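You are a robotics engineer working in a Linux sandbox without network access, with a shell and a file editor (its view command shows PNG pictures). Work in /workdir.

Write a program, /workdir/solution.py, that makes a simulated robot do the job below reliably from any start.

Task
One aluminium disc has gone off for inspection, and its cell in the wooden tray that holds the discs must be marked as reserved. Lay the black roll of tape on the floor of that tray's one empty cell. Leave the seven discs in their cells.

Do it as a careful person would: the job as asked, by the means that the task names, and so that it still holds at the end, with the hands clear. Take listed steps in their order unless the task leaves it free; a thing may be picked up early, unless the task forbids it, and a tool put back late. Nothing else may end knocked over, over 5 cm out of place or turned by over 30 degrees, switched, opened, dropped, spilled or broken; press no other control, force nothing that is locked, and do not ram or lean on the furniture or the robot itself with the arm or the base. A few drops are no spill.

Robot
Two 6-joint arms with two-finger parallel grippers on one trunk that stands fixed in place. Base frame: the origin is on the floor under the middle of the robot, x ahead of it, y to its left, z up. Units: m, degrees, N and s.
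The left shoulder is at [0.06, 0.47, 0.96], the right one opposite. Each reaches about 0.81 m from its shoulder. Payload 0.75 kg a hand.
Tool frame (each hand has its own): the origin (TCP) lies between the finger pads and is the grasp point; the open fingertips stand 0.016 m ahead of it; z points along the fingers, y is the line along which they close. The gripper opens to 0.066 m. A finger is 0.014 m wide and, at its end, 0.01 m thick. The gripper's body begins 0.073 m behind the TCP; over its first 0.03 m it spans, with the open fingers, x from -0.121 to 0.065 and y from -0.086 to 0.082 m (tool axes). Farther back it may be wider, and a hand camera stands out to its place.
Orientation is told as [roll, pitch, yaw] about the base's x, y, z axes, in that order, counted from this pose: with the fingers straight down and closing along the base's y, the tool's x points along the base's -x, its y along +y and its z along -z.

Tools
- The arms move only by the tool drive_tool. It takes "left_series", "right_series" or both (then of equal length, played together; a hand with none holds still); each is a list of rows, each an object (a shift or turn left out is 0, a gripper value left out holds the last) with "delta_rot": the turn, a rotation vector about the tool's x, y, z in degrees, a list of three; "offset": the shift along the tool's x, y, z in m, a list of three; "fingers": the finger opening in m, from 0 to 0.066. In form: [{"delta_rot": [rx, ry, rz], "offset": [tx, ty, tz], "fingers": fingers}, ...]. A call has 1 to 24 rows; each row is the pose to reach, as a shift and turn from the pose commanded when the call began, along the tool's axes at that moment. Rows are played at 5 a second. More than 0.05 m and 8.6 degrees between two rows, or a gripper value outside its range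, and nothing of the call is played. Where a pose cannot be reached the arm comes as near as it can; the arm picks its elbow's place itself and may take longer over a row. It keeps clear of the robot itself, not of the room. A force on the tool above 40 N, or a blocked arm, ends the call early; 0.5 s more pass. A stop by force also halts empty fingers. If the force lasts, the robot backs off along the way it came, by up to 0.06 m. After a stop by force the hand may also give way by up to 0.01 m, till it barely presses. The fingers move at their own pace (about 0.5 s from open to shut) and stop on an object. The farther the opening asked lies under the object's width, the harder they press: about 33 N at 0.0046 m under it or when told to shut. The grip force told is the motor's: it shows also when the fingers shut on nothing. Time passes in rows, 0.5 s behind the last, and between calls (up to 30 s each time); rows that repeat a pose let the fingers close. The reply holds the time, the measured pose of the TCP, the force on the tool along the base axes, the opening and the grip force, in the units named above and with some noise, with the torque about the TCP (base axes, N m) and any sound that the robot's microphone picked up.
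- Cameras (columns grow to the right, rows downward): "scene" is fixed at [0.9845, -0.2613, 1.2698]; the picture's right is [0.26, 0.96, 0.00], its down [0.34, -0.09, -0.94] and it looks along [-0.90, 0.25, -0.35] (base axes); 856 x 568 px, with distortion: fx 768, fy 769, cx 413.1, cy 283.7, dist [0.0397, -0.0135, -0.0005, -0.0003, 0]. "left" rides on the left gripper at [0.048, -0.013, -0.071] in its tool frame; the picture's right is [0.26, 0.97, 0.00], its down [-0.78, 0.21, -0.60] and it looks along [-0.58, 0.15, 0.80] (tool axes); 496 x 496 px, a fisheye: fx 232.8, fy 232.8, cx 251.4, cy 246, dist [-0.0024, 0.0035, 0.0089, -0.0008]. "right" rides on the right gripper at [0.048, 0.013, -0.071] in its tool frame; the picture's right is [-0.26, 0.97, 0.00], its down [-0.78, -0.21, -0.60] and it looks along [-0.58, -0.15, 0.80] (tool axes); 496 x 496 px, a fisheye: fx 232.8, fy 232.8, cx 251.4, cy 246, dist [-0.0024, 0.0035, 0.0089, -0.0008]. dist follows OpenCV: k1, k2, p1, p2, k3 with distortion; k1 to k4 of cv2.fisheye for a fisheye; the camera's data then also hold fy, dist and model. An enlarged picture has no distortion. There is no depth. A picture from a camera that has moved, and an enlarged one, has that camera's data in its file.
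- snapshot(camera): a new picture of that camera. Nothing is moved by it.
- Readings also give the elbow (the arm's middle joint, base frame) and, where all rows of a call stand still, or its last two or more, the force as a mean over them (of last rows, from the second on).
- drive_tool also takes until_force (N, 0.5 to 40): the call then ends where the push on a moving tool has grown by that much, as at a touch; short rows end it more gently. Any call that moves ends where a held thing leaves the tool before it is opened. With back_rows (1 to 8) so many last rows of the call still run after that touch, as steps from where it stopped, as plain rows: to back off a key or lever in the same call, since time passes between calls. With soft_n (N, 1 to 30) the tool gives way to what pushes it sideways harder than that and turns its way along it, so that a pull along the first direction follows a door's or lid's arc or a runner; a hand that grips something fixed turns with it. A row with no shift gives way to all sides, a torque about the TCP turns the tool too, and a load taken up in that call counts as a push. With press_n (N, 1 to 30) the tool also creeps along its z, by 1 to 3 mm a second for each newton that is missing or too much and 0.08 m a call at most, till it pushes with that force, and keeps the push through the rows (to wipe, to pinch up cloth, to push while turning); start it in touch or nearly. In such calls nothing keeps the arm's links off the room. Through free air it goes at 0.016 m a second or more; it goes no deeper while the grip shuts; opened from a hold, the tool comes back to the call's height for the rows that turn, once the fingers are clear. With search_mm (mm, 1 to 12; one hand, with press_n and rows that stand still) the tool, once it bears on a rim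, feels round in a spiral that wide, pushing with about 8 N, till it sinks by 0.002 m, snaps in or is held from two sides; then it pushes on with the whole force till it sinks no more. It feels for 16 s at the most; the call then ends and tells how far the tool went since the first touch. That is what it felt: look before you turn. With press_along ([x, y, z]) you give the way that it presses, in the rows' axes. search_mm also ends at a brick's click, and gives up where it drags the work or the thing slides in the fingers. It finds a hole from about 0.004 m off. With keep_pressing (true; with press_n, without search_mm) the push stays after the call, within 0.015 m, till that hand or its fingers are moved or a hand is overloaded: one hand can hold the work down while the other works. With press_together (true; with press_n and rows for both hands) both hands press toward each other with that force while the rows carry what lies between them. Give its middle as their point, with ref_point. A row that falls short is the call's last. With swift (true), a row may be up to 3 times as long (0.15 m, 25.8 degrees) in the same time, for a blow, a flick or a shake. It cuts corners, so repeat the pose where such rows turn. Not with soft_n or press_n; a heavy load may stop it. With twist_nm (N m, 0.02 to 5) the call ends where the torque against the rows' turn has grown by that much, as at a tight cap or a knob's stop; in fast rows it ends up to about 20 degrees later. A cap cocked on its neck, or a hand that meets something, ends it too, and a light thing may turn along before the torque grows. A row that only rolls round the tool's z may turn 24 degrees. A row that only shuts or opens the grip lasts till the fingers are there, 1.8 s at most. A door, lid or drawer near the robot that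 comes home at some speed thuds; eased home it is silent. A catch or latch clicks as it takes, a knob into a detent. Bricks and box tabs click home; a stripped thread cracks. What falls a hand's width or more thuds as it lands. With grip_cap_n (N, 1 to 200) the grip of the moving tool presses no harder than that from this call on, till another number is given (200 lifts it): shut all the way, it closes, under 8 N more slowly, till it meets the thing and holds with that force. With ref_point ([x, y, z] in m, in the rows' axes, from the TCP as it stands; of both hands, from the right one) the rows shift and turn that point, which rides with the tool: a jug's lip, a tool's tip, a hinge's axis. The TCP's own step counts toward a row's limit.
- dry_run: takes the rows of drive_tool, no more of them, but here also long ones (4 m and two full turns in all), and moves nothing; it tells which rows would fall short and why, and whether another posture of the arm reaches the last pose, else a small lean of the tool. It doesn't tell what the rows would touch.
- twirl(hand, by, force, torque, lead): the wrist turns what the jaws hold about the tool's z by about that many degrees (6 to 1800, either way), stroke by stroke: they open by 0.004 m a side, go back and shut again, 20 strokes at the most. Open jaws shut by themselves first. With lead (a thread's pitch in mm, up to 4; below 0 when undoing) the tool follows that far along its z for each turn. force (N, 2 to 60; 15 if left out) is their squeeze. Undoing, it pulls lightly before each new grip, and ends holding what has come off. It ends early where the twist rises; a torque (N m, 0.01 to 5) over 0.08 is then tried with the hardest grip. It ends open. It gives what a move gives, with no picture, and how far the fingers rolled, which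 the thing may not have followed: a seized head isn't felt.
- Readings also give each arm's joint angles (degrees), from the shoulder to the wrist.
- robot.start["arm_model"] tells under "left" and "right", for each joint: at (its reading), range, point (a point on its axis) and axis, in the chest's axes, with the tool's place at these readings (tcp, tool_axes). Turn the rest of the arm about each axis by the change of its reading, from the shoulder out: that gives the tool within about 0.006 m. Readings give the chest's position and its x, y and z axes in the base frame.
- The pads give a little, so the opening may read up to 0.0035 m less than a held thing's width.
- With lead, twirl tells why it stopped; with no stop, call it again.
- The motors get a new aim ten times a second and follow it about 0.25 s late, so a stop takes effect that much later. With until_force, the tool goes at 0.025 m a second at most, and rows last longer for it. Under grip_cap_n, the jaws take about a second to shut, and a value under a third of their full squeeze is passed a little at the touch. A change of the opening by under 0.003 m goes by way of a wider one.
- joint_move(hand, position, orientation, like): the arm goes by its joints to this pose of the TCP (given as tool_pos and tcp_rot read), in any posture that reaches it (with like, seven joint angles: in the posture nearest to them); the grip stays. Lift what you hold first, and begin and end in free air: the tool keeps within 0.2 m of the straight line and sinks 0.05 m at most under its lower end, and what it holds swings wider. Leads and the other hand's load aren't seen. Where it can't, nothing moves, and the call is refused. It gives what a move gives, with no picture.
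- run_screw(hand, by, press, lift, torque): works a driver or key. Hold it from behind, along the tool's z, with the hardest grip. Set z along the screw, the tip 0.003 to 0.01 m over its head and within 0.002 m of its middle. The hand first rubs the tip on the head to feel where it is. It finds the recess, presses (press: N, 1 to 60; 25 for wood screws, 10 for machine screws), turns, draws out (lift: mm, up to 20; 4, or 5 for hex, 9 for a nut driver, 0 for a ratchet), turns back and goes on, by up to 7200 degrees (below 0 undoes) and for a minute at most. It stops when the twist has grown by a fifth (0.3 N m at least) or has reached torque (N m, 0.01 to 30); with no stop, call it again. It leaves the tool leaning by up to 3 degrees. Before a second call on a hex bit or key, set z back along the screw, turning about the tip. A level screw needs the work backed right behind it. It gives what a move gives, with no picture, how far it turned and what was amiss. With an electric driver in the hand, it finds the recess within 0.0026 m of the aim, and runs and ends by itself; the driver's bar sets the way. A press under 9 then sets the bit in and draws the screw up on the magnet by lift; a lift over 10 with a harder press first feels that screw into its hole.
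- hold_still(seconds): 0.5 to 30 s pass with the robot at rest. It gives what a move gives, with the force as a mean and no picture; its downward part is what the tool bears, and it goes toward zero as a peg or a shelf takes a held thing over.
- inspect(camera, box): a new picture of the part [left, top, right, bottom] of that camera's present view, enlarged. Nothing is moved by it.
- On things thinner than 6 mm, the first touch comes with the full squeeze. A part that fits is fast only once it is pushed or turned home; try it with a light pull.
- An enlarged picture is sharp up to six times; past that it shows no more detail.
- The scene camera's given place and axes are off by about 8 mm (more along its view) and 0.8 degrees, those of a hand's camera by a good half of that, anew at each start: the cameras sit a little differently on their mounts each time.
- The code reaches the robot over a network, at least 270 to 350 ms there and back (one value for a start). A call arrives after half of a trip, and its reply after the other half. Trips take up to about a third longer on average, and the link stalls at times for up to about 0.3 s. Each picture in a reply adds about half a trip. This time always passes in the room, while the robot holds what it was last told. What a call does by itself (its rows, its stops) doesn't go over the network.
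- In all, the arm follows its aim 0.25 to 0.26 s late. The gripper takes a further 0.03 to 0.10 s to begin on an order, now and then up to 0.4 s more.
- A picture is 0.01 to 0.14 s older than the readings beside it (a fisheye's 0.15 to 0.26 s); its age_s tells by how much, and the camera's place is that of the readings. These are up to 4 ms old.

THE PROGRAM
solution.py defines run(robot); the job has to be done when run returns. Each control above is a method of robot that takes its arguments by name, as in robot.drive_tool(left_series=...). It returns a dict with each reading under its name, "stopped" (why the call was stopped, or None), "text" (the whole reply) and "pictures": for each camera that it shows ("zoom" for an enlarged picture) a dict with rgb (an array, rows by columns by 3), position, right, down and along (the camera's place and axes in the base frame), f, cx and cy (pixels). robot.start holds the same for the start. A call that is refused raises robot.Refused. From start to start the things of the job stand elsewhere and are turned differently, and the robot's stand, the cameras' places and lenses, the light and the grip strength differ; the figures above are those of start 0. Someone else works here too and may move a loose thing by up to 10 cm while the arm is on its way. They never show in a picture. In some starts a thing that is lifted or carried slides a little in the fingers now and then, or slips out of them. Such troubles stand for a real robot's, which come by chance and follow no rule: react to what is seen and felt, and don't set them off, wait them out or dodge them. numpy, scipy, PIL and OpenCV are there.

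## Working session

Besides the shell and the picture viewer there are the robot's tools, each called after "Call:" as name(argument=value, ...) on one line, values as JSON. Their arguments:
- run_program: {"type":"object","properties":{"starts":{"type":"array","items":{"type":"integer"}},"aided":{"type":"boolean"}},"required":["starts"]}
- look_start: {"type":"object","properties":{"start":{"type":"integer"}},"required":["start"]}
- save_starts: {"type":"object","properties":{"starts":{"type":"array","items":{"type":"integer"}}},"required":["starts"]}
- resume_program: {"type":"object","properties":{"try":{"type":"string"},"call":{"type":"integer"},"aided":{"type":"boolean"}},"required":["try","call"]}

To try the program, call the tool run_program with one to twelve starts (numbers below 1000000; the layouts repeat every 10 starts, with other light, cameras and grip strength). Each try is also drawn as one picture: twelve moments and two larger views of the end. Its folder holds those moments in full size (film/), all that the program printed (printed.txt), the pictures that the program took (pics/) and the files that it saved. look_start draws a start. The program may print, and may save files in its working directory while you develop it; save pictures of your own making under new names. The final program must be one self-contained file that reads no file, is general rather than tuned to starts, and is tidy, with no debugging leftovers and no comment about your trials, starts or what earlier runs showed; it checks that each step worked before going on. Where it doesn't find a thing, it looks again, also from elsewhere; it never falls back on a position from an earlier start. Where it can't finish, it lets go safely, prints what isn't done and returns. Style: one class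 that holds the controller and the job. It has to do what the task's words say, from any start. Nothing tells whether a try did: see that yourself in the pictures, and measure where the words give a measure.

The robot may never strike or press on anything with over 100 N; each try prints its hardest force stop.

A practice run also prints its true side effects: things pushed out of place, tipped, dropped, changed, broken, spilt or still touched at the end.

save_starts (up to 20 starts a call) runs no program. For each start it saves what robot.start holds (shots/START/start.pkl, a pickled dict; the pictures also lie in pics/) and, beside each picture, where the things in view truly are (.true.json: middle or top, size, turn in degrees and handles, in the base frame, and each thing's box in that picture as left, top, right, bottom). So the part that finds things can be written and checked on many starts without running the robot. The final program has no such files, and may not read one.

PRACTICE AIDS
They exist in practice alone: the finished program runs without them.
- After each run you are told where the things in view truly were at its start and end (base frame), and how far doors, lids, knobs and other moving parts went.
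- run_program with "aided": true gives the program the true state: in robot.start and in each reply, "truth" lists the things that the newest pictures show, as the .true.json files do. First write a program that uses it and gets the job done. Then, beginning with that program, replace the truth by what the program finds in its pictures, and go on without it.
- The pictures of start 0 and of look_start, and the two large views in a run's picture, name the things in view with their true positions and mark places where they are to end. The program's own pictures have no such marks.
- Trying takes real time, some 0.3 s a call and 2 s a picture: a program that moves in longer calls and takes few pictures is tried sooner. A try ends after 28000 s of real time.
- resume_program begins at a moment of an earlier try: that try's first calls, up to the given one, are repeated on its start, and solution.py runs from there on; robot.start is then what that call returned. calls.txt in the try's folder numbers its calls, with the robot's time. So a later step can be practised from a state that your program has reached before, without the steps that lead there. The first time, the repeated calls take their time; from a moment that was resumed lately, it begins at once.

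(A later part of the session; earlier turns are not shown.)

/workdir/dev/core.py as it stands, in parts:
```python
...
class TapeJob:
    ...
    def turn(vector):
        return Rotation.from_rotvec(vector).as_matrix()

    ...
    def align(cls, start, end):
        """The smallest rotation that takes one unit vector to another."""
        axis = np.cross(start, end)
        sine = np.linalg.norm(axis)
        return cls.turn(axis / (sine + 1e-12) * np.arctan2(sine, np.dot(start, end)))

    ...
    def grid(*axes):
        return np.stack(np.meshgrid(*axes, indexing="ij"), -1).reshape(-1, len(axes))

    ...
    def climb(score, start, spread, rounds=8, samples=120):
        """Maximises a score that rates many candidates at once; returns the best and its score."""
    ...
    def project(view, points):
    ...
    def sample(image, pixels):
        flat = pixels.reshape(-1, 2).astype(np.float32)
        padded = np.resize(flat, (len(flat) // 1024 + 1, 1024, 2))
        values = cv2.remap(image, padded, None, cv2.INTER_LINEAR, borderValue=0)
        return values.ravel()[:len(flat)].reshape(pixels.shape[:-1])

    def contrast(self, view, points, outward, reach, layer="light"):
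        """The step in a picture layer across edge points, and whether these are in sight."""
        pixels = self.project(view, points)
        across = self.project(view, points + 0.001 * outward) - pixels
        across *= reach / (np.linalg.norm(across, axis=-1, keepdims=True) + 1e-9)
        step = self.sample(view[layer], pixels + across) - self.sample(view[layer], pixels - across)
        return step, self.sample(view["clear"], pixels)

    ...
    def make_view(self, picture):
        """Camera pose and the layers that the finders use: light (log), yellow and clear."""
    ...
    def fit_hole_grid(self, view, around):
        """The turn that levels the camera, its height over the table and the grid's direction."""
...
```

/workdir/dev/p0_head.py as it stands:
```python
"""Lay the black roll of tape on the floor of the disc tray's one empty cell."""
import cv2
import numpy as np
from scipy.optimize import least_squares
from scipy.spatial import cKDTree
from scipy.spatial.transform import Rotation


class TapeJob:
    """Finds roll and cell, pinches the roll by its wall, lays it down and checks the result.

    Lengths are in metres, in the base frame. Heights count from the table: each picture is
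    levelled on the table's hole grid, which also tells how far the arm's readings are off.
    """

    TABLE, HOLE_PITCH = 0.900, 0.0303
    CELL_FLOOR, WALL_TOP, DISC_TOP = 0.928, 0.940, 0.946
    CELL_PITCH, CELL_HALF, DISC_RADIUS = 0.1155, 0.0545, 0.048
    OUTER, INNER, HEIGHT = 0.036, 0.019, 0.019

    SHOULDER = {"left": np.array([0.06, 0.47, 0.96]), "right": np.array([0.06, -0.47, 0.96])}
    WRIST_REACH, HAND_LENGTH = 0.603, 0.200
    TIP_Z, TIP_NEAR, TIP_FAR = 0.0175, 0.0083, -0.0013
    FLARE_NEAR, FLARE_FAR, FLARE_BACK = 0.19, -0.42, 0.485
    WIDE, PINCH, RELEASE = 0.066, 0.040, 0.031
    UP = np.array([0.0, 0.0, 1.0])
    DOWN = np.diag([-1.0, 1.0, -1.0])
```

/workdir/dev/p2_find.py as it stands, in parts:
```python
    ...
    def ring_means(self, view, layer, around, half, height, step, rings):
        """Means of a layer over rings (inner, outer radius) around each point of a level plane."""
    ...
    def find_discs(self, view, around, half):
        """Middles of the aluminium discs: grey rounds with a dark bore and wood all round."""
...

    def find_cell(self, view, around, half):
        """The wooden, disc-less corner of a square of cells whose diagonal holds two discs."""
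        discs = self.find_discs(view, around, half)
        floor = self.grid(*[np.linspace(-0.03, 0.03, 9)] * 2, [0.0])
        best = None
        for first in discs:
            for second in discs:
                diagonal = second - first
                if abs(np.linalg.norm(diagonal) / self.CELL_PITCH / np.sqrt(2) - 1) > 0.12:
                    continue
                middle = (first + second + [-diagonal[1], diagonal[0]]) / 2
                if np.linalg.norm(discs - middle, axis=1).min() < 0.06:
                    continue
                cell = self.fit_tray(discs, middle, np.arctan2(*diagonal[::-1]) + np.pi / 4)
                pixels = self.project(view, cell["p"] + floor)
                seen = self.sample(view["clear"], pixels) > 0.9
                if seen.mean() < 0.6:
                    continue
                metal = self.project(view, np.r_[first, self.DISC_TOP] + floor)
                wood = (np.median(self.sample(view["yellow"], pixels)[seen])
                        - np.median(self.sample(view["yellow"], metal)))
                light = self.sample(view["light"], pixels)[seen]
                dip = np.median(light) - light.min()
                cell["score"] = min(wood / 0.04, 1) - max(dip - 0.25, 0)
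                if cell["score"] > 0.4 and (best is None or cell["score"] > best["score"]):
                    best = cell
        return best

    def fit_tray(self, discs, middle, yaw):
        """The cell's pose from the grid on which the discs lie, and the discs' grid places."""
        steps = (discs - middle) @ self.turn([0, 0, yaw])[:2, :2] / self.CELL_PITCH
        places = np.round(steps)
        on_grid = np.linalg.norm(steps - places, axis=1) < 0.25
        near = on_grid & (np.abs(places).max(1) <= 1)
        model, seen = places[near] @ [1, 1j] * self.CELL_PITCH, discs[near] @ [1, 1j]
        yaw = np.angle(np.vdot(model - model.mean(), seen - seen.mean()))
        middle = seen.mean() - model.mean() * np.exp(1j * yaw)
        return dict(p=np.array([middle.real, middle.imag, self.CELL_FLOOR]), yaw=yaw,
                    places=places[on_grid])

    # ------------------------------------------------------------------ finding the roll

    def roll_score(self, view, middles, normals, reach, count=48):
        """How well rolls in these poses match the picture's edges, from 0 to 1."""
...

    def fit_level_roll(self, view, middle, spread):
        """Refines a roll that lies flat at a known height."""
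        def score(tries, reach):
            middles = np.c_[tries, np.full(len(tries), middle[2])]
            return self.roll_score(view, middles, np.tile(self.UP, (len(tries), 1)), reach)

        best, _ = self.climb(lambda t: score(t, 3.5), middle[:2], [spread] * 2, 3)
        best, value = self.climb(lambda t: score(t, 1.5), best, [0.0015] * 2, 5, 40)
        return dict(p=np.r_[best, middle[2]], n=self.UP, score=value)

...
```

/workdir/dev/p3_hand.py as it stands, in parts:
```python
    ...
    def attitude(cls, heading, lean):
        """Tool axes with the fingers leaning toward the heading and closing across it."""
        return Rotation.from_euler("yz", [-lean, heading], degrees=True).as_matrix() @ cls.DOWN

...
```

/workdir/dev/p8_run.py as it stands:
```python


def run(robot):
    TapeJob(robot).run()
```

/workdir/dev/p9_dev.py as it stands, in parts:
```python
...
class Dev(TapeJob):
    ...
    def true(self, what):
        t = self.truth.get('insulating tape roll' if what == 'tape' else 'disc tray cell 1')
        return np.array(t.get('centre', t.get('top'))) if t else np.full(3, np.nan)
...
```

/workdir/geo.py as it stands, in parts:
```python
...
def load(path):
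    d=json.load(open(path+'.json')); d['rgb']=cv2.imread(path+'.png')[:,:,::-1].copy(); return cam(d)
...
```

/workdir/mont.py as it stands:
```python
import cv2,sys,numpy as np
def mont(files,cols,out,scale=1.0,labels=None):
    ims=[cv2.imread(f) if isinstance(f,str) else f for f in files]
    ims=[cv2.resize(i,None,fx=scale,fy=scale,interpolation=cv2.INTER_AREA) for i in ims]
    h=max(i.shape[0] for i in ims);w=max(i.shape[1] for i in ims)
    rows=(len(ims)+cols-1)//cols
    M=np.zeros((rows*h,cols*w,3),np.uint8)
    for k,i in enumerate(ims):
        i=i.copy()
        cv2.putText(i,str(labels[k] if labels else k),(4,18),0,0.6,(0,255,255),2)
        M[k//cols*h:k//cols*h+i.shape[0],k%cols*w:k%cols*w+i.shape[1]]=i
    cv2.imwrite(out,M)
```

View /workdir/m1.png

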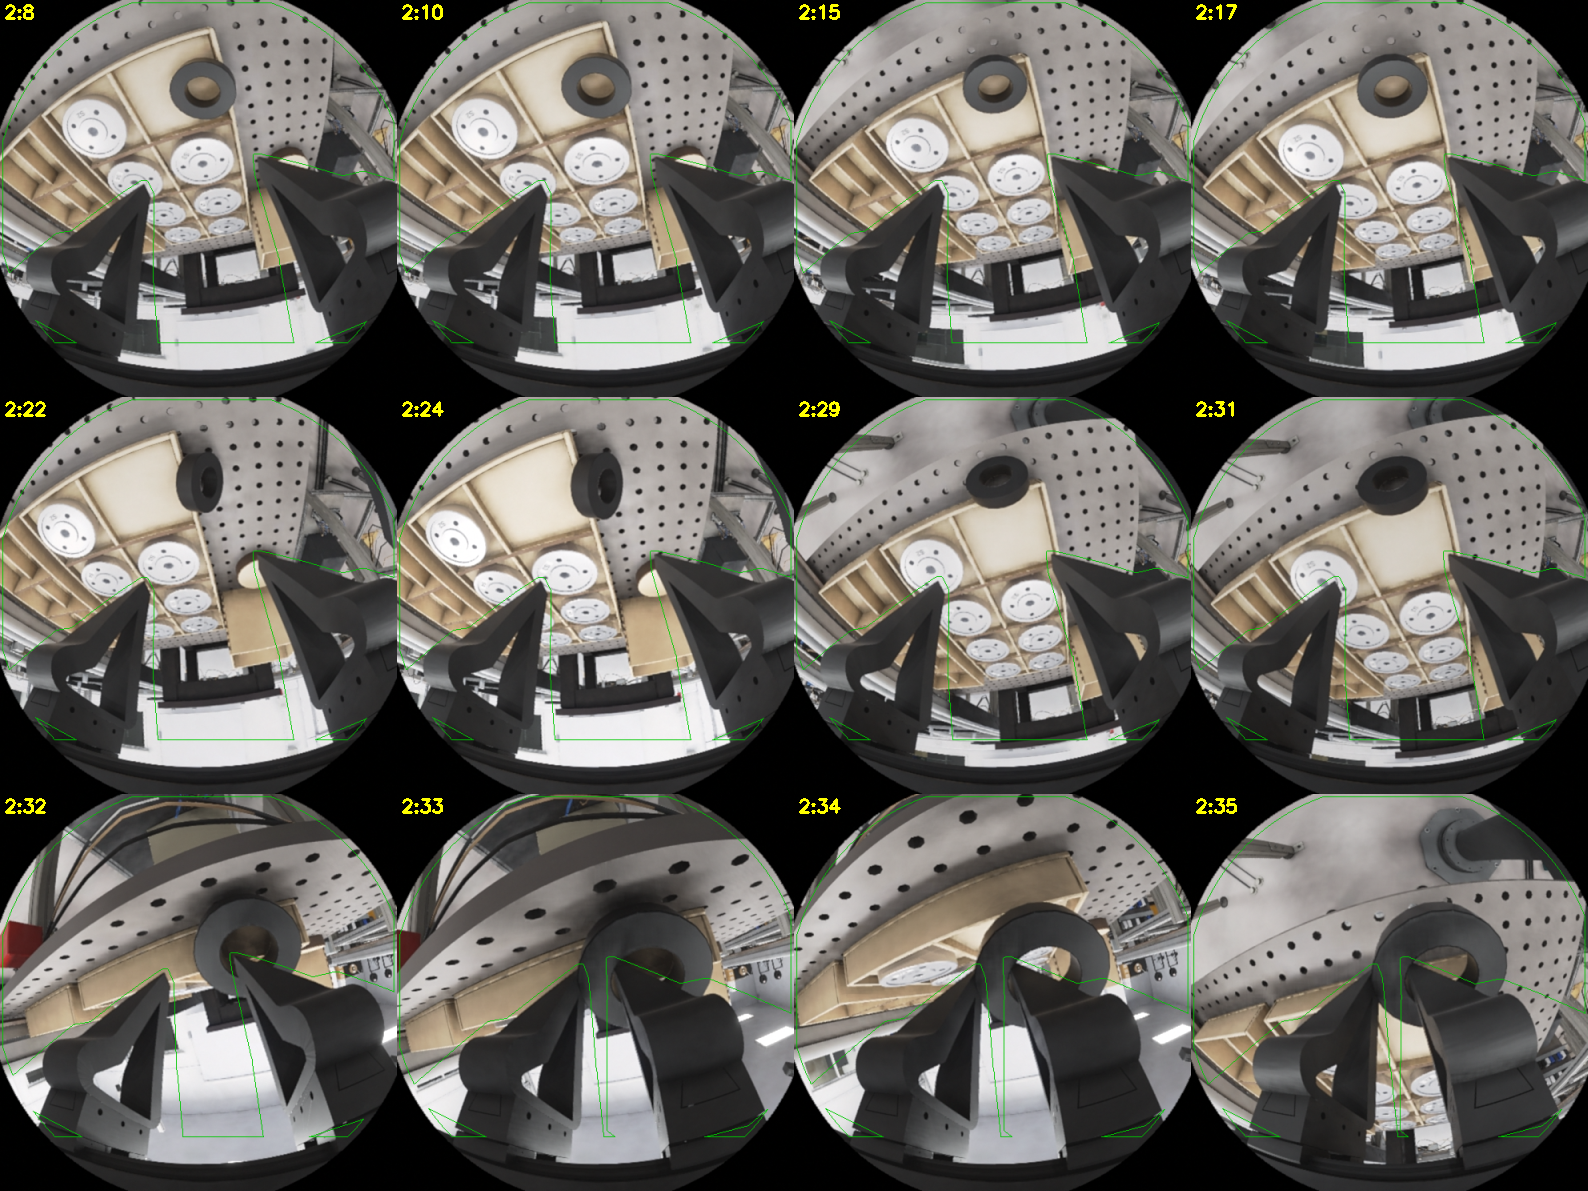

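```bash
cd /workdir; python3 - <<'E'
s=open('dev/p2_find.py').read()
a=s.index('    def find_cell'); b=s.index('    def fit_tray')
s=s[:a]+'''    def find_cell(self, view, around, half):
        """The wooden, disc-less corner of a square of cells whose diagonal holds two discs."""
        discs = self.find_discs(view, around, half)
        patch = self.grid(*[np.linspace(-0.044, 0.044, 12)] * 2, [0.0])
        patch = patch[np.linalg.norm(patch, axis=1) < 0.045]
        cells = []
        for first, second in permutations(discs, 2):
            diagonal = second - first
            middle = (first + second + [-diagonal[1], diagonal[0]]) / 2
            if (abs(np.linalg.norm(diagonal) / self.CELL_PITCH / np.sqrt(2) - 1) > 0.15
                    or np.linalg.norm(discs - middle, axis=1).min() < 0.06):
                continue
            cell = self.fit_tray(discs, middle, np.arctan2(*diagonal[::-1]) + np.pi / 4)
            floor = self.project(view, np.r_[cell["p"][:2], self.WALL_TOP] + patch)
            metal = self.project(view, np.r_[first, self.DISC_TOP] + patch)
            seen = self.sample(view["clear"], floor) > 0.9
            grey = np.median(self.sample(view["yellow"], metal)[self.sample(view["clear"], metal) > 0.9])
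            wood = seen & (self.sample(view["yellow"], floor) > grey + 0.02)
            if seen.mean() > 0.5 and wood.sum() > 0.25 * seen.sum():
                cells.append(dict(cell, score=wood.sum() / seen.sum()))
        return max(cells, key=lambda cell: cell["score"], default=None)

'''+s[b:]
a=s.index('    # ------------------------------------------------------------------ finding the roll')
s=s[:a]+'''    def fit_walls(self, view, cell):
        """Refines the cell's place on the edges of its walls, for a close view."""
        along = np.linspace(-0.045, 0.045, 10)
        lines, outward = [], []
        for quarter in range(4):
            out, side, _ = self.turn([0, 0, cell["yaw"] + quarter * np.pi / 2]).T
            edges = [(self.CELL_HALF, self.WALL_TOP), (self.CELL_HALF + 0.006, self.WALL_TOP)]
            if (view["p"] - cell["p"]) @ out < self.CELL_HALF - 0.01:
                edges.append((self.CELL_HALF, self.CELL_FLOOR))
            for offset, height in edges:
                lines.append(np.r_[cell["p"][:2], height] + offset * out + along[:, None] * side)
                outward.append([out])
        lines, outward = np.array(lines), np.array(outward)

        def score(shifts):
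            points = lines + np.c_[shifts, np.zeros(len(shifts))][:, None, None]
            light, seen = self.contrast(view, points, outward, 2.5)
            yellow, _ = self.contrast(view, points, outward, 2.5, "yellow")
            edge = (np.abs((np.tanh(light / 0.15) * seen).sum(-1))
                    + 0.5 * np.abs((np.tanh(yellow / 0.04) * seen).sum(-1)))
            return edge.sum(-1) / np.maximum(1.5 * seen.sum((-1, -2)), 40)

        shifts = self.grid(*[np.arange(-0.010, 0.0101, 0.001)] * 2)
        scores = score(shifts)
        return dict(cell, p=cell["p"] + np.r_[shifts[scores.argmax()], 0], score=scores.max())

'''+s[a:s.index('    def fit_level_roll')]+'''    def fit_roll(self, view, middle, normal, level=False):
        """Refines a roll's pose; a level one keeps its height and axis."""
        across = self.align(self.UP, normal)[:, :2].T
        free = np.array([1, 1, 0, 0, 0] if level else [1, 1, 1, 40, 40])

        def axes(tries):
            normals = normal + tries[:, 3:] @ across
            return normals / np.linalg.norm(normals, axis=1, keepdims=True)

        best = np.r_[middle, 0, 0]
        for reach, spread, rounds in ((4, 0.004, 4), (1.5, 0.0015, 7)):
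            best, score = self.climb(lambda t: self.roll_score(view, t[:, :3], axes(t), reach),
                                     best, spread * free, rounds, 40 if level else 100)
        return dict(p=best[:3], n=axes(best[None])[0], score=score, level=level)

    def settle(self, view, roll):
        """Takes a roll as lying flat on the table or the cell's floor if that fits as well."""
        for base in (self.TABLE, self.CELL_FLOOR):
            height = base + self.HEIGHT / 2
            if abs(roll["n"][2]) > 0.97 and abs(roll["p"][2] - height) < 0.014:
                ray = roll["p"] - view["p"]
                flat = self.fit_roll(view, view["p"] + ray * (height - view["p"][2]) / ray[2], self.UP, True)
                if flat["score"] > roll["score"] - 0.07:
                    return flat
        return dict(roll, n=roll["n"] * np.sign(roll["n"][2] or 1))

    def find_roll(self, view, around, half):
        """The roll in any pose on the table or the tray, or None."""
        points, (blob, ground) = self.ring_means(
            view, "light", around, half, self.TABLE + self.HEIGHT / 2, 0.004, [(0, .034), (.046, .066)])
        darkness = np.nan_to_num(ground - blob).astype(np.float32)
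        peaks = (darkness > 0.1) & (darkness == cv2.dilate(darkness, np.ones((11, 11))))
        normals = np.array([self.UP] + [self.attitude(heading, lean)[:, 2] for lean in (22, 48, 75)
                                        for heading in range(0, 360, 45)])
        offsets = self.grid(*[np.arange(-0.015, 0.016, 0.005)] * 2, [0.0])
        guesses = []
        for peak in points[peaks][np.argsort(-darkness[peaks])][:12]:
            ray = (peak - view["p"]) / (peak - view["p"])[2]
            flat = np.concatenate([peak + ray * rise + offsets for rise in (0, 0.028, 0.046)])
            middles = np.r_[flat, np.tile(peak + ray * 0.028 + offsets, (len(normals), 1))]
            axes = np.r_[np.tile(self.UP, (len(flat), 1)), np.repeat(normals, len(offsets), 0)]
            scores = self.roll_score(view, middles, axes, 4, 16).reshape(-1, len(offsets))
            for group in np.argsort(-scores.max(1))[:4]:
                index = group * len(offsets) + scores[group].argmax()
                guesses.append((scores[group].max(), middles[index], axes[index]))
        guesses.sort(key=lambda guess: -guess[0])
        fits = [self.fit_roll(view, middle, axis) for _, middle, axis in guesses[:7]]
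        fits = [fit for fit in fits if self.is_roll(view, fit) and -0.005 < fit["p"][2] - self.TABLE < 0.1]
        return self.settle(view, max(fits, key=lambda fit: fit["score"])) if fits else None

    def is_roll(self, view, roll):
        """Whether a fit has the edges and the plain, dark face of the roll."""
        face = roll["n"] * np.sign((view["p"] - roll["p"]) @ roll["n"])
        angles = np.linspace(0, 2 * np.pi, 24, endpoint=False)
        out = np.c_[np.cos(angles), np.sin(angles), 0 * angles] @ self.align(self.UP, roll["n"]).T
        pixels = self.project(view, roll["p"] + face * self.HEIGHT / 2 + out * (self.OUTER + self.INNER) / 2)
        light = self.sample(view["light"], pixels)[self.sample(view["clear"], pixels) > 0.9]
        if len(light) < 6:
            return False
        roll["dbg"] = (light.std(), np.percentile(view["light"][view["clear"] > 0], 75) - np.median(light))
        return roll["score"] > self.ROLL_MATCH and light.std() < 0.3
'''
open('dev/p2_find.py','w').write(s)
s=open('dev/p0_head.py').read()
s=s.replace("import cv2\n","from itertools import permutations\n\nimport cv2\n").replace("0.036, 0.019, 0.019\n","0.036, 0.019, 0.019\n    ROLL_MATCH, WALL_MATCH = 0.45, 0.3\n").replace("0.603, 0.200","0.604, 0.200")
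open('dev/p0_head.py','w').write(s)
E
cat > dev/lib.py <<'E'
import sys,pickle,json,time,glob,numpy as np
sys.path.insert(0,'/workdir')
from mont import mont
exec(''.join(open(f).read() for f in sorted(glob.glob('/workdir/dev/p[0-5]_*.py'))))
np.set_printoptions(suppress=True,linewidth=170,precision=3,legacy='1.25')
J=TapeJob.__new__(TapeJob)
def loadv(f):
    d=pickle.load(open(f,'rb')); v=J.make_view(d); v.update({k:x for k,x in d.items()}); v['clear']=d['clear8'].astype(np.float32); return v
E
cat > dev/t_hand.py <<'E'
from lib import *
TapeJob.ROLL_MATCH=.2
for f in sys.argv[1:]:
    v=loadv(f); t=v['truth']['insulating tape roll']; c=np.array(v['truth']['disc tray cell 1']['top'])
    out=[f[-17:-4],'w',v['opening'],'z',round(v['tool'][0][2],3)]
    if v['opening']>.06:
        t0=time.time(); r=J.find_roll(v,t['centre'],.3); ce=J.find_cell(v,c,.4)
        out+=['roll',r and (((r['p']-t['centre'])*1000).round(0),round(r['score'],2),r['level'],round(np.degrees(np.arccos(r['n'][2]))),t['tilt'],J.is_roll(v,r) and np.round(r['dbg'],2)),'cell',ce and (((ce['p']-c)*1000).round(0)[:2],round(ce['score'],2)),round(time.time()-t0,1)]
        m=np.zeros((496,496),np.uint8); cv2.circle(m,tuple(J.project(v,np.array(t['centre'])).astype(int)),60,1,-1); v['clear']=v['clear']*(1-m)
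        r=J.find_roll(v,t['centre'],.35); out+=['false',r and (round(r['score'],2),J.is_roll(v,r) and np.round(r['dbg'],2))]
        print(*out)
E
cat > dev/t_scene.py <<'E'
from lib import *
TapeJob.ROLL_MATCH=.2
for s in range(int(sys.argv[1]),int(sys.argv[2])):
    r=pickle.load(open(f'shots/{s}/start.pkl','rb')); T=json.load(open(f'shots/{s}/pics/000_scene.true.json'))['things']
    tape=[t for t in T if 'tape' in t['name']][0]['centre']; cell=[t for t in T if 'cell' in t['name']][0]
    t0=time.time(); v=J.make_view(r['pictures']['scene'])
    c=J.find_cell(v,[.55,0],.7)
    if c is None: print(s,'no cell'); continue
    g=J.fit_hole_grid(v,c['p'])
    if g: v['R']=g['tilt']@v['R']; v['p'][2]=.9+g['height']; c=J.find_cell(v,c['p'],.4)
    ro=J.find_roll(v,c['p'],.4)
    print(s,((c['p']-cell['top'])[:2]*1000).round(0),round(c['score'],2),'roll',ro and (((ro['p']-tape)*1000).round(0),round(ro['score'],2),ro['level'],J.is_roll(v,ro) and np.round(ro['dbg'],2)),round(time.time()-t0,1))
E
export OMP_NUM_THREADS=1; (python3 dev/t_hand.py runs/004*/v*.pkl runs/005*/v{0,1,2}*.pkl runs/005*/v3[01].pkl >o1 & python3 dev/t_scene.py 0 40 > o2; wait); cat o1 o2 | sed 's/array//g'
```

```text
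04_start0/v00 w 0.066 z 1.106 roll (([ 2., -1.,  0.]), 0.79, True, 0, 0, ([0.02, 0.9 ], dtype=float32)) cell (([ 1., -3.]), 0.83) 1.4 false (0.46, ([0.18, 1.39], dtype=float32))
04_start0/v01 w 0.066 z 1.066 roll (([ 2., -1.,  0.]), 0.66, True, 0, 0, ([0.09, 0.63], dtype=float32)) cell (([ 1., -3.]), 0.78) 1.4 false (0.39, ([0.19, 0.55], dtype=float32))
04_start0/v12 w 0.0658 z 1.085 roll (([ 1., -1.,  0.]), 0.75, True, 0, 0, ([0.05, 0.52], dtype=float32)) cell (([ 1., -3.]), 0.54) 1.6 false (0.42, ([0.15, 1.31], dtype=float32))
04_start5/v00 w 0.066 z 1.087 roll (([144.,  86.,  35.]), 0.53, False, 60, 0, ([0.17, 1.13], dtype=float32)) cell (([2., 2.]), 1.0) 1.5 false (0.53, ([0.16, 1.13], dtype=float32))
04_start5/v01 w 0.066 z 1.06 roll (([2., 3., 0.]), 0.72, True, 0, 0, ([0.03, 0.78], dtype=float32)) cell None 1.6 false (0.43, ([0.16, 0.35], dtype=float32))
05_start2/v00 w 0.0657 z 1.103 roll (([ 1., -0.,  0.]), 0.78, True, 0, 0, ([0.02, 0.98], dtype=float32)) cell (([ 0., -3.]), 1.0) 1.6 false (0.46, ([0.23, 0.73], dtype=float32))
05_start2/v01 w 0.0657 z 1.057 roll (([-0.,  1.,  0.]), 0.69, True, 0, 0, ([0.09, 0.6 ], dtype=float32)) cell None 1.6 false (0.46, ([0.17, 1.01], dtype=float32))
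05_start2/v02 w 0.0657 z 1.014 roll (([-1.,  1.,  0.]), 0.74, True, 0, 0, ([0.12, 0.71], dtype=float32)) cell None 1.5 false (0.45, ([0.25, 0.69], dtype=float32))
05_start2/v03 w 0.0657 z 1.042 roll (([-0.,  1.,  0.]), 0.67, True, 0, 0, ([0.1 , 0.57], dtype=float32)) cell None 1.3 false (0.42, ([0.15, 0.88], dtype=float32))
05_start2/v08 w 0.066 z 1.093 roll (([ 0., -0., -0.]), 0.71, False, 13, 12, ([0.05, 0.65], dtype=float32)) cell (([ 0., -4.]), 0.77) 1.8 false (0.42, False)
05_start2/v09 w 0.066 z 1.049 roll (([-1.,  1.,  0.]), 0.66, False, 12, 12, ([0.1 , 0.69], dtype=float32)) cell None 1.5 false (0.44, ([0.29, 0.42], dtype=float32))
05_start2/v10 w 0.066 z 1.084 roll (([-0.,  0., -0.]), 0.7, False, 13, 12, ([0.04, 0.67], dtype=float32)) cell (([-0., -3.]), 0.77) 1.7 false (0.43, ([0.22, 0.71], dtype=float32))
05_start2/v15 w 0.0658 z 1.102 roll (([ 1., -0., -3.]), 0.78, False, 15, 14, ([0.07, 0.68], dtype=float32)) cell None 1.6 false (0.55, ([0.29, 1.07], dtype=float32))
05_start2/v16 w 0.0658 z 1.043 roll (([-1.,  1., -1.]), 0.76, False, 15, 14, ([0.05, 0.75], dtype=float32)) cell (([ 56., 228.]), 0.97) 1.8 false (0.45, ([0.28, 0.53], dtype=float32))
05_start2/v17 w 0.0658 z 1.082 roll (([ 1.,  0., -2.]), 0.78, False, 14, 14, ([0.07, 0.68], dtype=float32)) cell None 1.8 false (0.5, ([0.22, 0.62], dtype=float32))
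05_start2/v22 w 0.066 z 1.091 roll (([236.,  30.,   3.]), 0.48, False, 25, 56, ([0.17, 0.28], dtype=float32)) cell (([-0., -4.]), 1.0) 1.6 false (0.44, ([0.22, 0.82], dtype=float32))
05_start2/v23 w 0.066 z 1.04 roll (([-1.,  1., -3.]), 0.79, False, 56, 56, ([0.04, 1.22], dtype=float32)) cell None 1.5 false (0.39, ([0.23, 0.52], dtype=float32))
05_start2/v24 w 0.066 z 1.07 roll (([-27., 218.,  13.]), 0.43, False, 67, 56, ([0.19, 1.31], dtype=float32)) cell (([-1., -3.]), 1.0) 1.5 false (0.43, ([0.2 , 1.32], dtype=float32))
05_start2/v29 w 0.0654 z 1.091 roll (([ 0.,  0., -2.]), 0.73, False, 54, 54, ([0.03, 1.24], dtype=float32)) cell (([ 1., -3.]), 1.0) 1.6 false (0.57, ([0.3 , 0.72], dtype=float32))
05_start2/v30 w 0.0654 z 1.026 roll (([-1.,  0., -5.]), 0.53, False, 46, 54, ([0.03, 1.23], dtype=float32)) cell (([-1., -3.]), 1.0) 1.7 false (0.47, False)
05_start2/v31 w 0.0654 z 1.065 roll (([ 0.,  0., -3.]), 0.73, False, 54, 54, ([0.03, 1.26], dtype=float32)) cell (([-0., -3.]), 1.0) 1.7 false (0.5, ([0.2 , 1.22], dtype=float32))
0 [-5.  2.] 1.0 roll (([-7.,  3.,  0.]), 0.73, True, ([0.03, 0.66], dtype=float32)) 2.6
1 [ 2. -9.] 1.0 roll (([324., -44.,  24.]), 0.28, False, ([0.26, 0.41], dtype=float32)) 2.5
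2 [ 1. -5.] 1.0 roll (([ 1., -4.,  0.]), 0.8, True, ([0.02, 1.06], dtype=float32)) 2.4
3 [4. 2.] 1.0 roll (([3., 4., 0.]), 0.76, True, ([0.05, 0.56], dtype=float32)) 2.4
4 [ 7. -6.] 1.0 roll (([ 4., -5.,  0.]), 0.74, True, ([0.02, 1.06], dtype=float32)) 2.5
5 [15. -7.] 1.0 roll (([14., -6.,  0.]), 0.83, True, ([0.04, 0.95], dtype=float32)) 2.5
6 [-1. -1.] 1.0 roll (([ 210., -219.,   36.]), 0.42, False, ([0.24, 1.16], dtype=float32)) 2.7
7 [-1. -4.] 1.0 roll (([-2., -3.,  0.]), 0.87, True, ([0.02, 1.14], dtype=float32)) 2.3
8 [-1. -1.] 1.0 roll (([-1., -1.,  0.]), 0.74, True, ([0.01, 0.91], dtype=float32)) 2.3
9 [5. 8.] 1.0 roll (([ 1., 12.,  0.]), 0.73, True, ([0.03, 0.51], dtype=float32)) 2.5
10 [ -3. -13.] 1.0 roll (([ 91., 263.,   0.]), 0.35, True, ([0.29, 1.04], dtype=float32)) 2.8
11 [-3. -1.] 1.0 roll None 3.1
12 [12.  4.] 1.0 roll (([9., 5., 0.]), 0.8, True, ([0.02, 1.09], dtype=float32)) 2.7
13 [ -1. -11.] 1.0 roll (([-3., -9.,  0.]), 0.86, True, ([0.04, 0.42], dtype=float32)) 2.8
14 [-11.  10.] 1.0 roll (([-12.,  12.,   0.]), 0.89, True, ([0.01, 0.84], dtype=float32)) 2.7
15 [10. -2.] 1.0 roll (([ 8., -1.,  0.]), 0.9, True, ([0.03, 1.06], dtype=float32)) 2.8
16 [ -6. -10.] 1.0 roll (([-6., -8.,  0.]), 0.83, True, ([0.04, 0.57], dtype=float32)) 3.0
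17 [10. -1.] 1.0 roll (([322., -37.,  36.]), 0.32, False, ([0.22, 0.44], dtype=float32)) 3.1
18 [-5. -7.] 1.0 roll (([-6., -7.,  0.]), 0.72, True, ([0.04, 0.89], dtype=float32)) 2.6
19 [-13.  -0.] 1.0 roll (([-18.,   1.,   0.]), 0.84, True, ([0.02, 0.55], dtype=float32)) 3.0
20 [15. -5.] 1.0 roll (([14., -3.,  0.]), 0.85, True, ([0.02, 0.8 ], dtype=float32)) 2.6
21 [  7. -11.] 1.0 roll (([  2., -14.,  -2.]), 0.77, False, ([0.03, 1.15], dtype=float32)) 2.8
22 [4. 3.] 1.0 roll None 2.9
23 [ 6. -0.] 1.0 roll (([5., 3., 0.]), 0.82, True, ([0.03, 0.77], dtype=float32)) 2.8
24 [8. 7.] 1.0 roll (([8., 8., 0.]), 0.8, True, ([0.01, 1.  ], dtype=float32)) 2.6
25 [ 1. 12.] 1.0 roll (([ 1., 13.,  0.]), 0.83, True, ([0.01, 1.09], dtype=float32)) 2.7
26 [  2. -12.] 1.0 roll (([  0., -12.,   0.]), 0.63, True, ([0.03, 1.07], dtype=float32)) 2.8
27 [-5. -0.] 1.0 roll (([-3.,  2.,  1.]), 0.77, False, ([0.06, 0.7 ], dtype=float32)) 2.8
28 [ 13. -16.] 1.0 roll (([ 12., -16.,   0.]), 0.71, True, ([0.01, 0.84], dtype=float32)) 2.7
29 [ 1. 11.] 1.0 roll (([-0., 16.,  0.]), 0.85, True, ([0.04, 0.62], dtype=float32)) 2.7
30 [-14. -24.] 1.0 roll (([-11., -21.,   0.]), 0.87, True, ([0.01, 0.85], dtype=float32)) 2.7
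31 [  1. -26.] 1.0 roll (([ -1., -28.,   0.]), 0.83, True, ([0.02, 1.05], dtype=float32)) 2.7
32 [ -0. -20.] 1.0 roll (([ -3., -20.,   0.]), 0.68, True, ([0.02, 0.43], dtype=float32)) 2.5
33 [-15.  -2.] 1.0 roll (([-15.,   0.,   0.]), 0.84, True, ([0.05, 0.71], dtype=float32)) 2.6
34 [ 9. -7.] 1.0 roll (([ 8., -5.,  0.]), 0.69, True, ([0.03, 0.74], dtype=float32)) 2.7
35 [  4. -11.] 1.0 roll (([  1., -10.,   0.]), 0.81, True, ([0.02, 1.  ], dtype=float32)) 2.6
36 [ -0. -20.] 1.0 roll (([ -1., -16.,   0.]), 0.85, True, ([0.01, 0.65], dtype=float32)) 2.4
37 [-5. -0.] 1.0 roll (([-6.,  2.,  0.]), 0.74, True, ([0.03, 0.94], dtype=float32)) 2.5
38 [-26.  -5.] 1.0 roll (([-182.,  232.,   27.]), 0.34, False, ([0.25, 1.46], dtype=float32)) 2.7
39 [10. -3.] 1.0 roll None 2.5
```

```bash
cd /workdir && cat build.sh && ls dev runs && cat dev/p0_head.py dev/p1_cam.py
```

```text
cd /workdir
cat dev/p[0-5]_*.py > dev/core.py
if [ "$1" = final ]; then cat dev/core.py dev/p8_run.py > solution.py; else cat dev/core.py dev/p9_dev.py $1 > solution.py; fi
python3 -c "import ast;ast.parse(open('solution.py').read())"
dev:
core.py
lib.py
p0_head.py
p1_cam.py
p2_find.py
p3_hand.py
p4_plan.py
p5_job.py
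p8_run.py
p9_dev.py
show.py
t_hand.py
t_scene.py
v_scene.py
x_drop.py

runs:
002_start5
004_start0
004_start5
005_start2
"""Lay the black roll of tape on the floor of the disc tray's one empty cell."""
from itertools import permutations

import cv2
import numpy as np
from scipy.optimize import least_squares
from scipy.spatial import cKDTree
from scipy.spatial.transform import Rotation


class TapeJob:
    """Finds roll and cell, pinches the roll by its wall, lays it down and checks the result.

    Lengths are in metres, in the base frame. Heights count from the table: each picture is
    levelled on the table's hole grid, which also tells how far the arm's readings are off.
    """

    TABLE, HOLE_PITCH = 0.900, 0.0303
    CELL_FLOOR, WALL_TOP, DISC_TOP = 0.928, 0.940, 0.946
    CELL_PITCH, CELL_HALF, DISC_RADIUS = 0.1155, 0.0545, 0.048
    OUTER, INNER, HEIGHT = 0.036, 0.019, 0.019
    ROLL_MATCH, WALL_MATCH = 0.45, 0.3

    SHOULDER = {"left": np.array([0.06, 0.47, 0.96]), "right": np.array([0.06, -0.47, 0.96])}
    WRIST_REACH, HAND_LENGTH = 0.604, 0.200
    TIP_Z, TIP_NEAR, TIP_FAR = 0.0175, 0.0083, -0.0013
    FLARE_NEAR, FLARE_FAR, FLARE_BACK = 0.19, -0.42, 0.485
    WIDE, PINCH, RELEASE = 0.066, 0.040, 0.031
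    UP = np.array([0.0, 0.0, 1.0])
    DOWN = np.diag([-1.0, 1.0, -1.0])

    # ------------------------------------------------------------------ geometry

    @staticmethod
    def turn(vector):
        return Rotation.from_rotvec(vector).as_matrix()

    @classmethod
    def align(cls, start, end):
        """The smallest rotation that takes one unit vector to another."""
        axis = np.cross(start, end)
        sine = np.linalg.norm(axis)
        return cls.turn(axis / (sine + 1e-12) * np.arctan2(sine, np.dot(start, end)))

    @staticmethod
    def grid(*axes):
        return np.stack(np.meshgrid(*axes, indexing="ij"), -1).reshape(-1, len(axes))

    @staticmethod
    def climb(score, start, spread, rounds=8, samples=120):
        """Maximises a score that rates many candidates at once; returns the best and its score."""
        random = np.random.default_rng(0)
        best, spread = np.array(start, float), np.array(spread, float)
        for _ in range(rounds):
            tries = best + random.normal(size=(samples, len(best))) * spread
            tries[0] = best
            scores = score(tries)
            best, spread = tries[scores.argmax()], spread * 0.7
        return best, scores.max()

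    # ------------------------------------------------------------------ pictures

    @staticmethod
    def project(view, points):
        x, y, z = np.moveaxis((points - view["p"]) @ view["R"], -1, 0)
        k = view["dist"]
        if view["model"] == "fisheye":
            off_axis = np.hypot(x, y) + 1e-12
            angle = np.minimum(np.arctan2(off_axis, z), 1.5)
            a2 = angle * angle
            scale = angle * (1 + a2 * (k[0] + a2 * (k[1] + a2 * (k[2] + a2 * k[3])))) / off_axis
            a, b = x * scale, y * scale
        else:
            x, y = x / np.maximum(z, 1e-3), y / np.maximum(z, 1e-3)
            r2 = np.minimum(x * x + y * y, 1.5)
            scale = 1 + r2 * (k[0] + r2 * (k[1] + r2 * k[4]))
            a = x * scale + 2 * k[2] * x * y + k[3] * (r2 + 2 * x * x)
            b = y * scale + 2 * k[3] * x * y + k[2] * (r2 + 2 * y * y)
        return np.stack([view["cx"] + view["f"] * a, view["cy"] + view["fy"] * b], -1)

    @staticmethod
    def sample(image, pixels):
        flat = pixels.reshape(-1, 2).astype(np.float32)
        padded = np.resize(flat, (len(flat) // 1024 + 1, 1024, 2))
        values = cv2.remap(image, padded, None, cv2.INTER_LINEAR, borderValue=0)
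        return values.ravel()[:len(flat)].reshape(pixels.shape[:-1])

    def contrast(self, view, points, outward, reach, layer="light"):
        """The step in a picture layer across edge points, and whether these are in sight."""
        pixels = self.project(view, points)
        across = self.project(view, points + 0.001 * outward) - pixels
        across *= reach / (np.linalg.norm(across, axis=-1, keepdims=True) + 1e-9)
        step = self.sample(view[layer], pixels + across) - self.sample(view[layer], pixels - across)
        return step, self.sample(view["clear"], pixels)

    def top_view(self, view, layer, around, half, height, step):
        """A layer as seen from straight above on a level plane, and the plane's points."""
        ticks = np.arange(-half, half + step / 2, step)
        points = self.grid(around[0] + ticks, around[1] + ticks, [height])
        points = points.reshape(len(ticks), len(ticks), 3)
        pixels = self.project(view, points)
        return self.sample(view[layer], pixels), self.sample(view["clear"], pixels), points

    def make_view(self, picture):
        """Camera pose and the layers that the finders use: light (log), yellow and clear."""
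        rgb = cv2.GaussianBlur(picture["rgb"].astype(np.float32), (0, 0), 0.6)
        axes = np.array([picture["right"], picture["down"], picture["along"]]).T
        view = dict(picture, p=np.array(picture["position"], float), levelled=False,
                    R=Rotation.from_matrix(axes).as_matrix(), light=np.log(rgb.mean(2) + 8))
        rows, columns = np.indices(rgb.shape[:2])
        clear = np.zeros(rgb.shape[:2], np.float32)
        clear[3:-3, 3:-3] = 1
        if view["model"] == "fisheye":
            clear[np.hypot(columns - view["cx"], rows - view["cy"]) > 1.11 * view["f"]] = 0
        yellow = (rgb[..., 1] - rgb[..., 2]) / (rgb[..., 1] + rgb[..., 2] + 20)
        lit = (clear > 0) & (view["light"] >= np.median(view["light"][clear > 0]))
        view.update(clear=clear, yellow=yellow - np.percentile(yellow[lit], 25))
        return view

    def table_holes(self, view, around):
        light, clear, points = self.top_view(view, "light", around, 0.27, self.TABLE, 0.001)
        kernel = cv2.getStructuringElement(cv2.MORPH_ELLIPSE, (17, 17))
        ground = cv2.morphologyEx(cv2.GaussianBlur(light, (0, 0), 1), cv2.MORPH_CLOSE, kernel)
        dark = (ground - light > 0.33) & (clear > 0.9)
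        _, _, stats, middles = cv2.connectedComponentsWithStats(dark.astype(np.uint8))
        wide, high, area = stats[:, 2], stats[:, 3], stats[:, 4]
        round_ = (np.maximum(wide, high) < 1.6 * np.minimum(wide, high)) & (area > 0.6 * wide * high)
        middles = middles[round_ & (area > 20) & (area < 130)]
        return points[0, 0] + 0.001 * np.c_[middles[:, ::-1], np.zeros(len(middles))]

    def fit_hole_grid(self, view, around):
        """The turn that levels the camera, its height over the table and the grid's direction."""
        holes = self.table_holes(view, around)
        if len(holes) < 12:
            return None
        rays = holes - view["p"]
        gaps, near = cKDTree(holes).query(holes, 5)
        links = holes[near[:, 1:]] - holes[:, None]
        regular = np.abs(gaps[:, 1:] / self.HOLE_PITCH - 1) < 0.25
        cross = (np.exp(4j * np.arctan2(links[..., 1], links[..., 0])) * regular).sum(1)

        def indices(q, seed):
            tilted = rays @ self.turn([q[0], q[1], 0]).T
            flat = tilted[:, :2] * (-q[2] / tilted[:, 2:])
            flat = (flat - flat[seed]) @ self.turn([0, 0, q[3]])[:2, :2]
            return flat / self.HOLE_PITCH * [1 + q[6], 1 - q[6]] - q[4:6]

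        best = None
        for seed in np.argsort(3 * np.linalg.norm(rays[:, :2], axis=1) - np.abs(cross))[:3]:
            if regular[seed].sum() < 2:
                continue
            height = -rays[seed, 2] * self.HOLE_PITCH / gaps[seed, 1:][regular[seed]].mean()
            q = np.array([0, 0, height, np.angle(cross[seed]) / 4, 0, 0, 0])
            for radius, slack in ((1.6, .25), (2.5, .2), (4, .2), (7, .15), (20, .12), (20, .06)):
                whole = np.round(indices(q, seed))
                miss = np.linalg.norm(indices(q, seed) - whole, axis=1)
                used = (np.linalg.norm(whole, axis=1) < radius) & (miss < slack)
                q = least_squares(
                    lambda q: np.r_[(indices(q, seed) - whole)[used].ravel(), 0.1 * q[:2], q[6]],
                    q, loss="soft_l1", f_scale=0.02, max_nfev=20).x
            spread = np.linalg.eigvalsh(np.cov(whole[used].T))[0] if used.sum() >= 12 else 0
            if spread > 0.6 and np.hypot(*q[:2]) < 0.2 and (best is None or used.sum() > best["count"]):
                best = dict(count=used.sum(), tilt=self.turn([q[0], q[1], 0]), height=q[2],
                            direction=q[3], rays=rays[used])
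        return best
```

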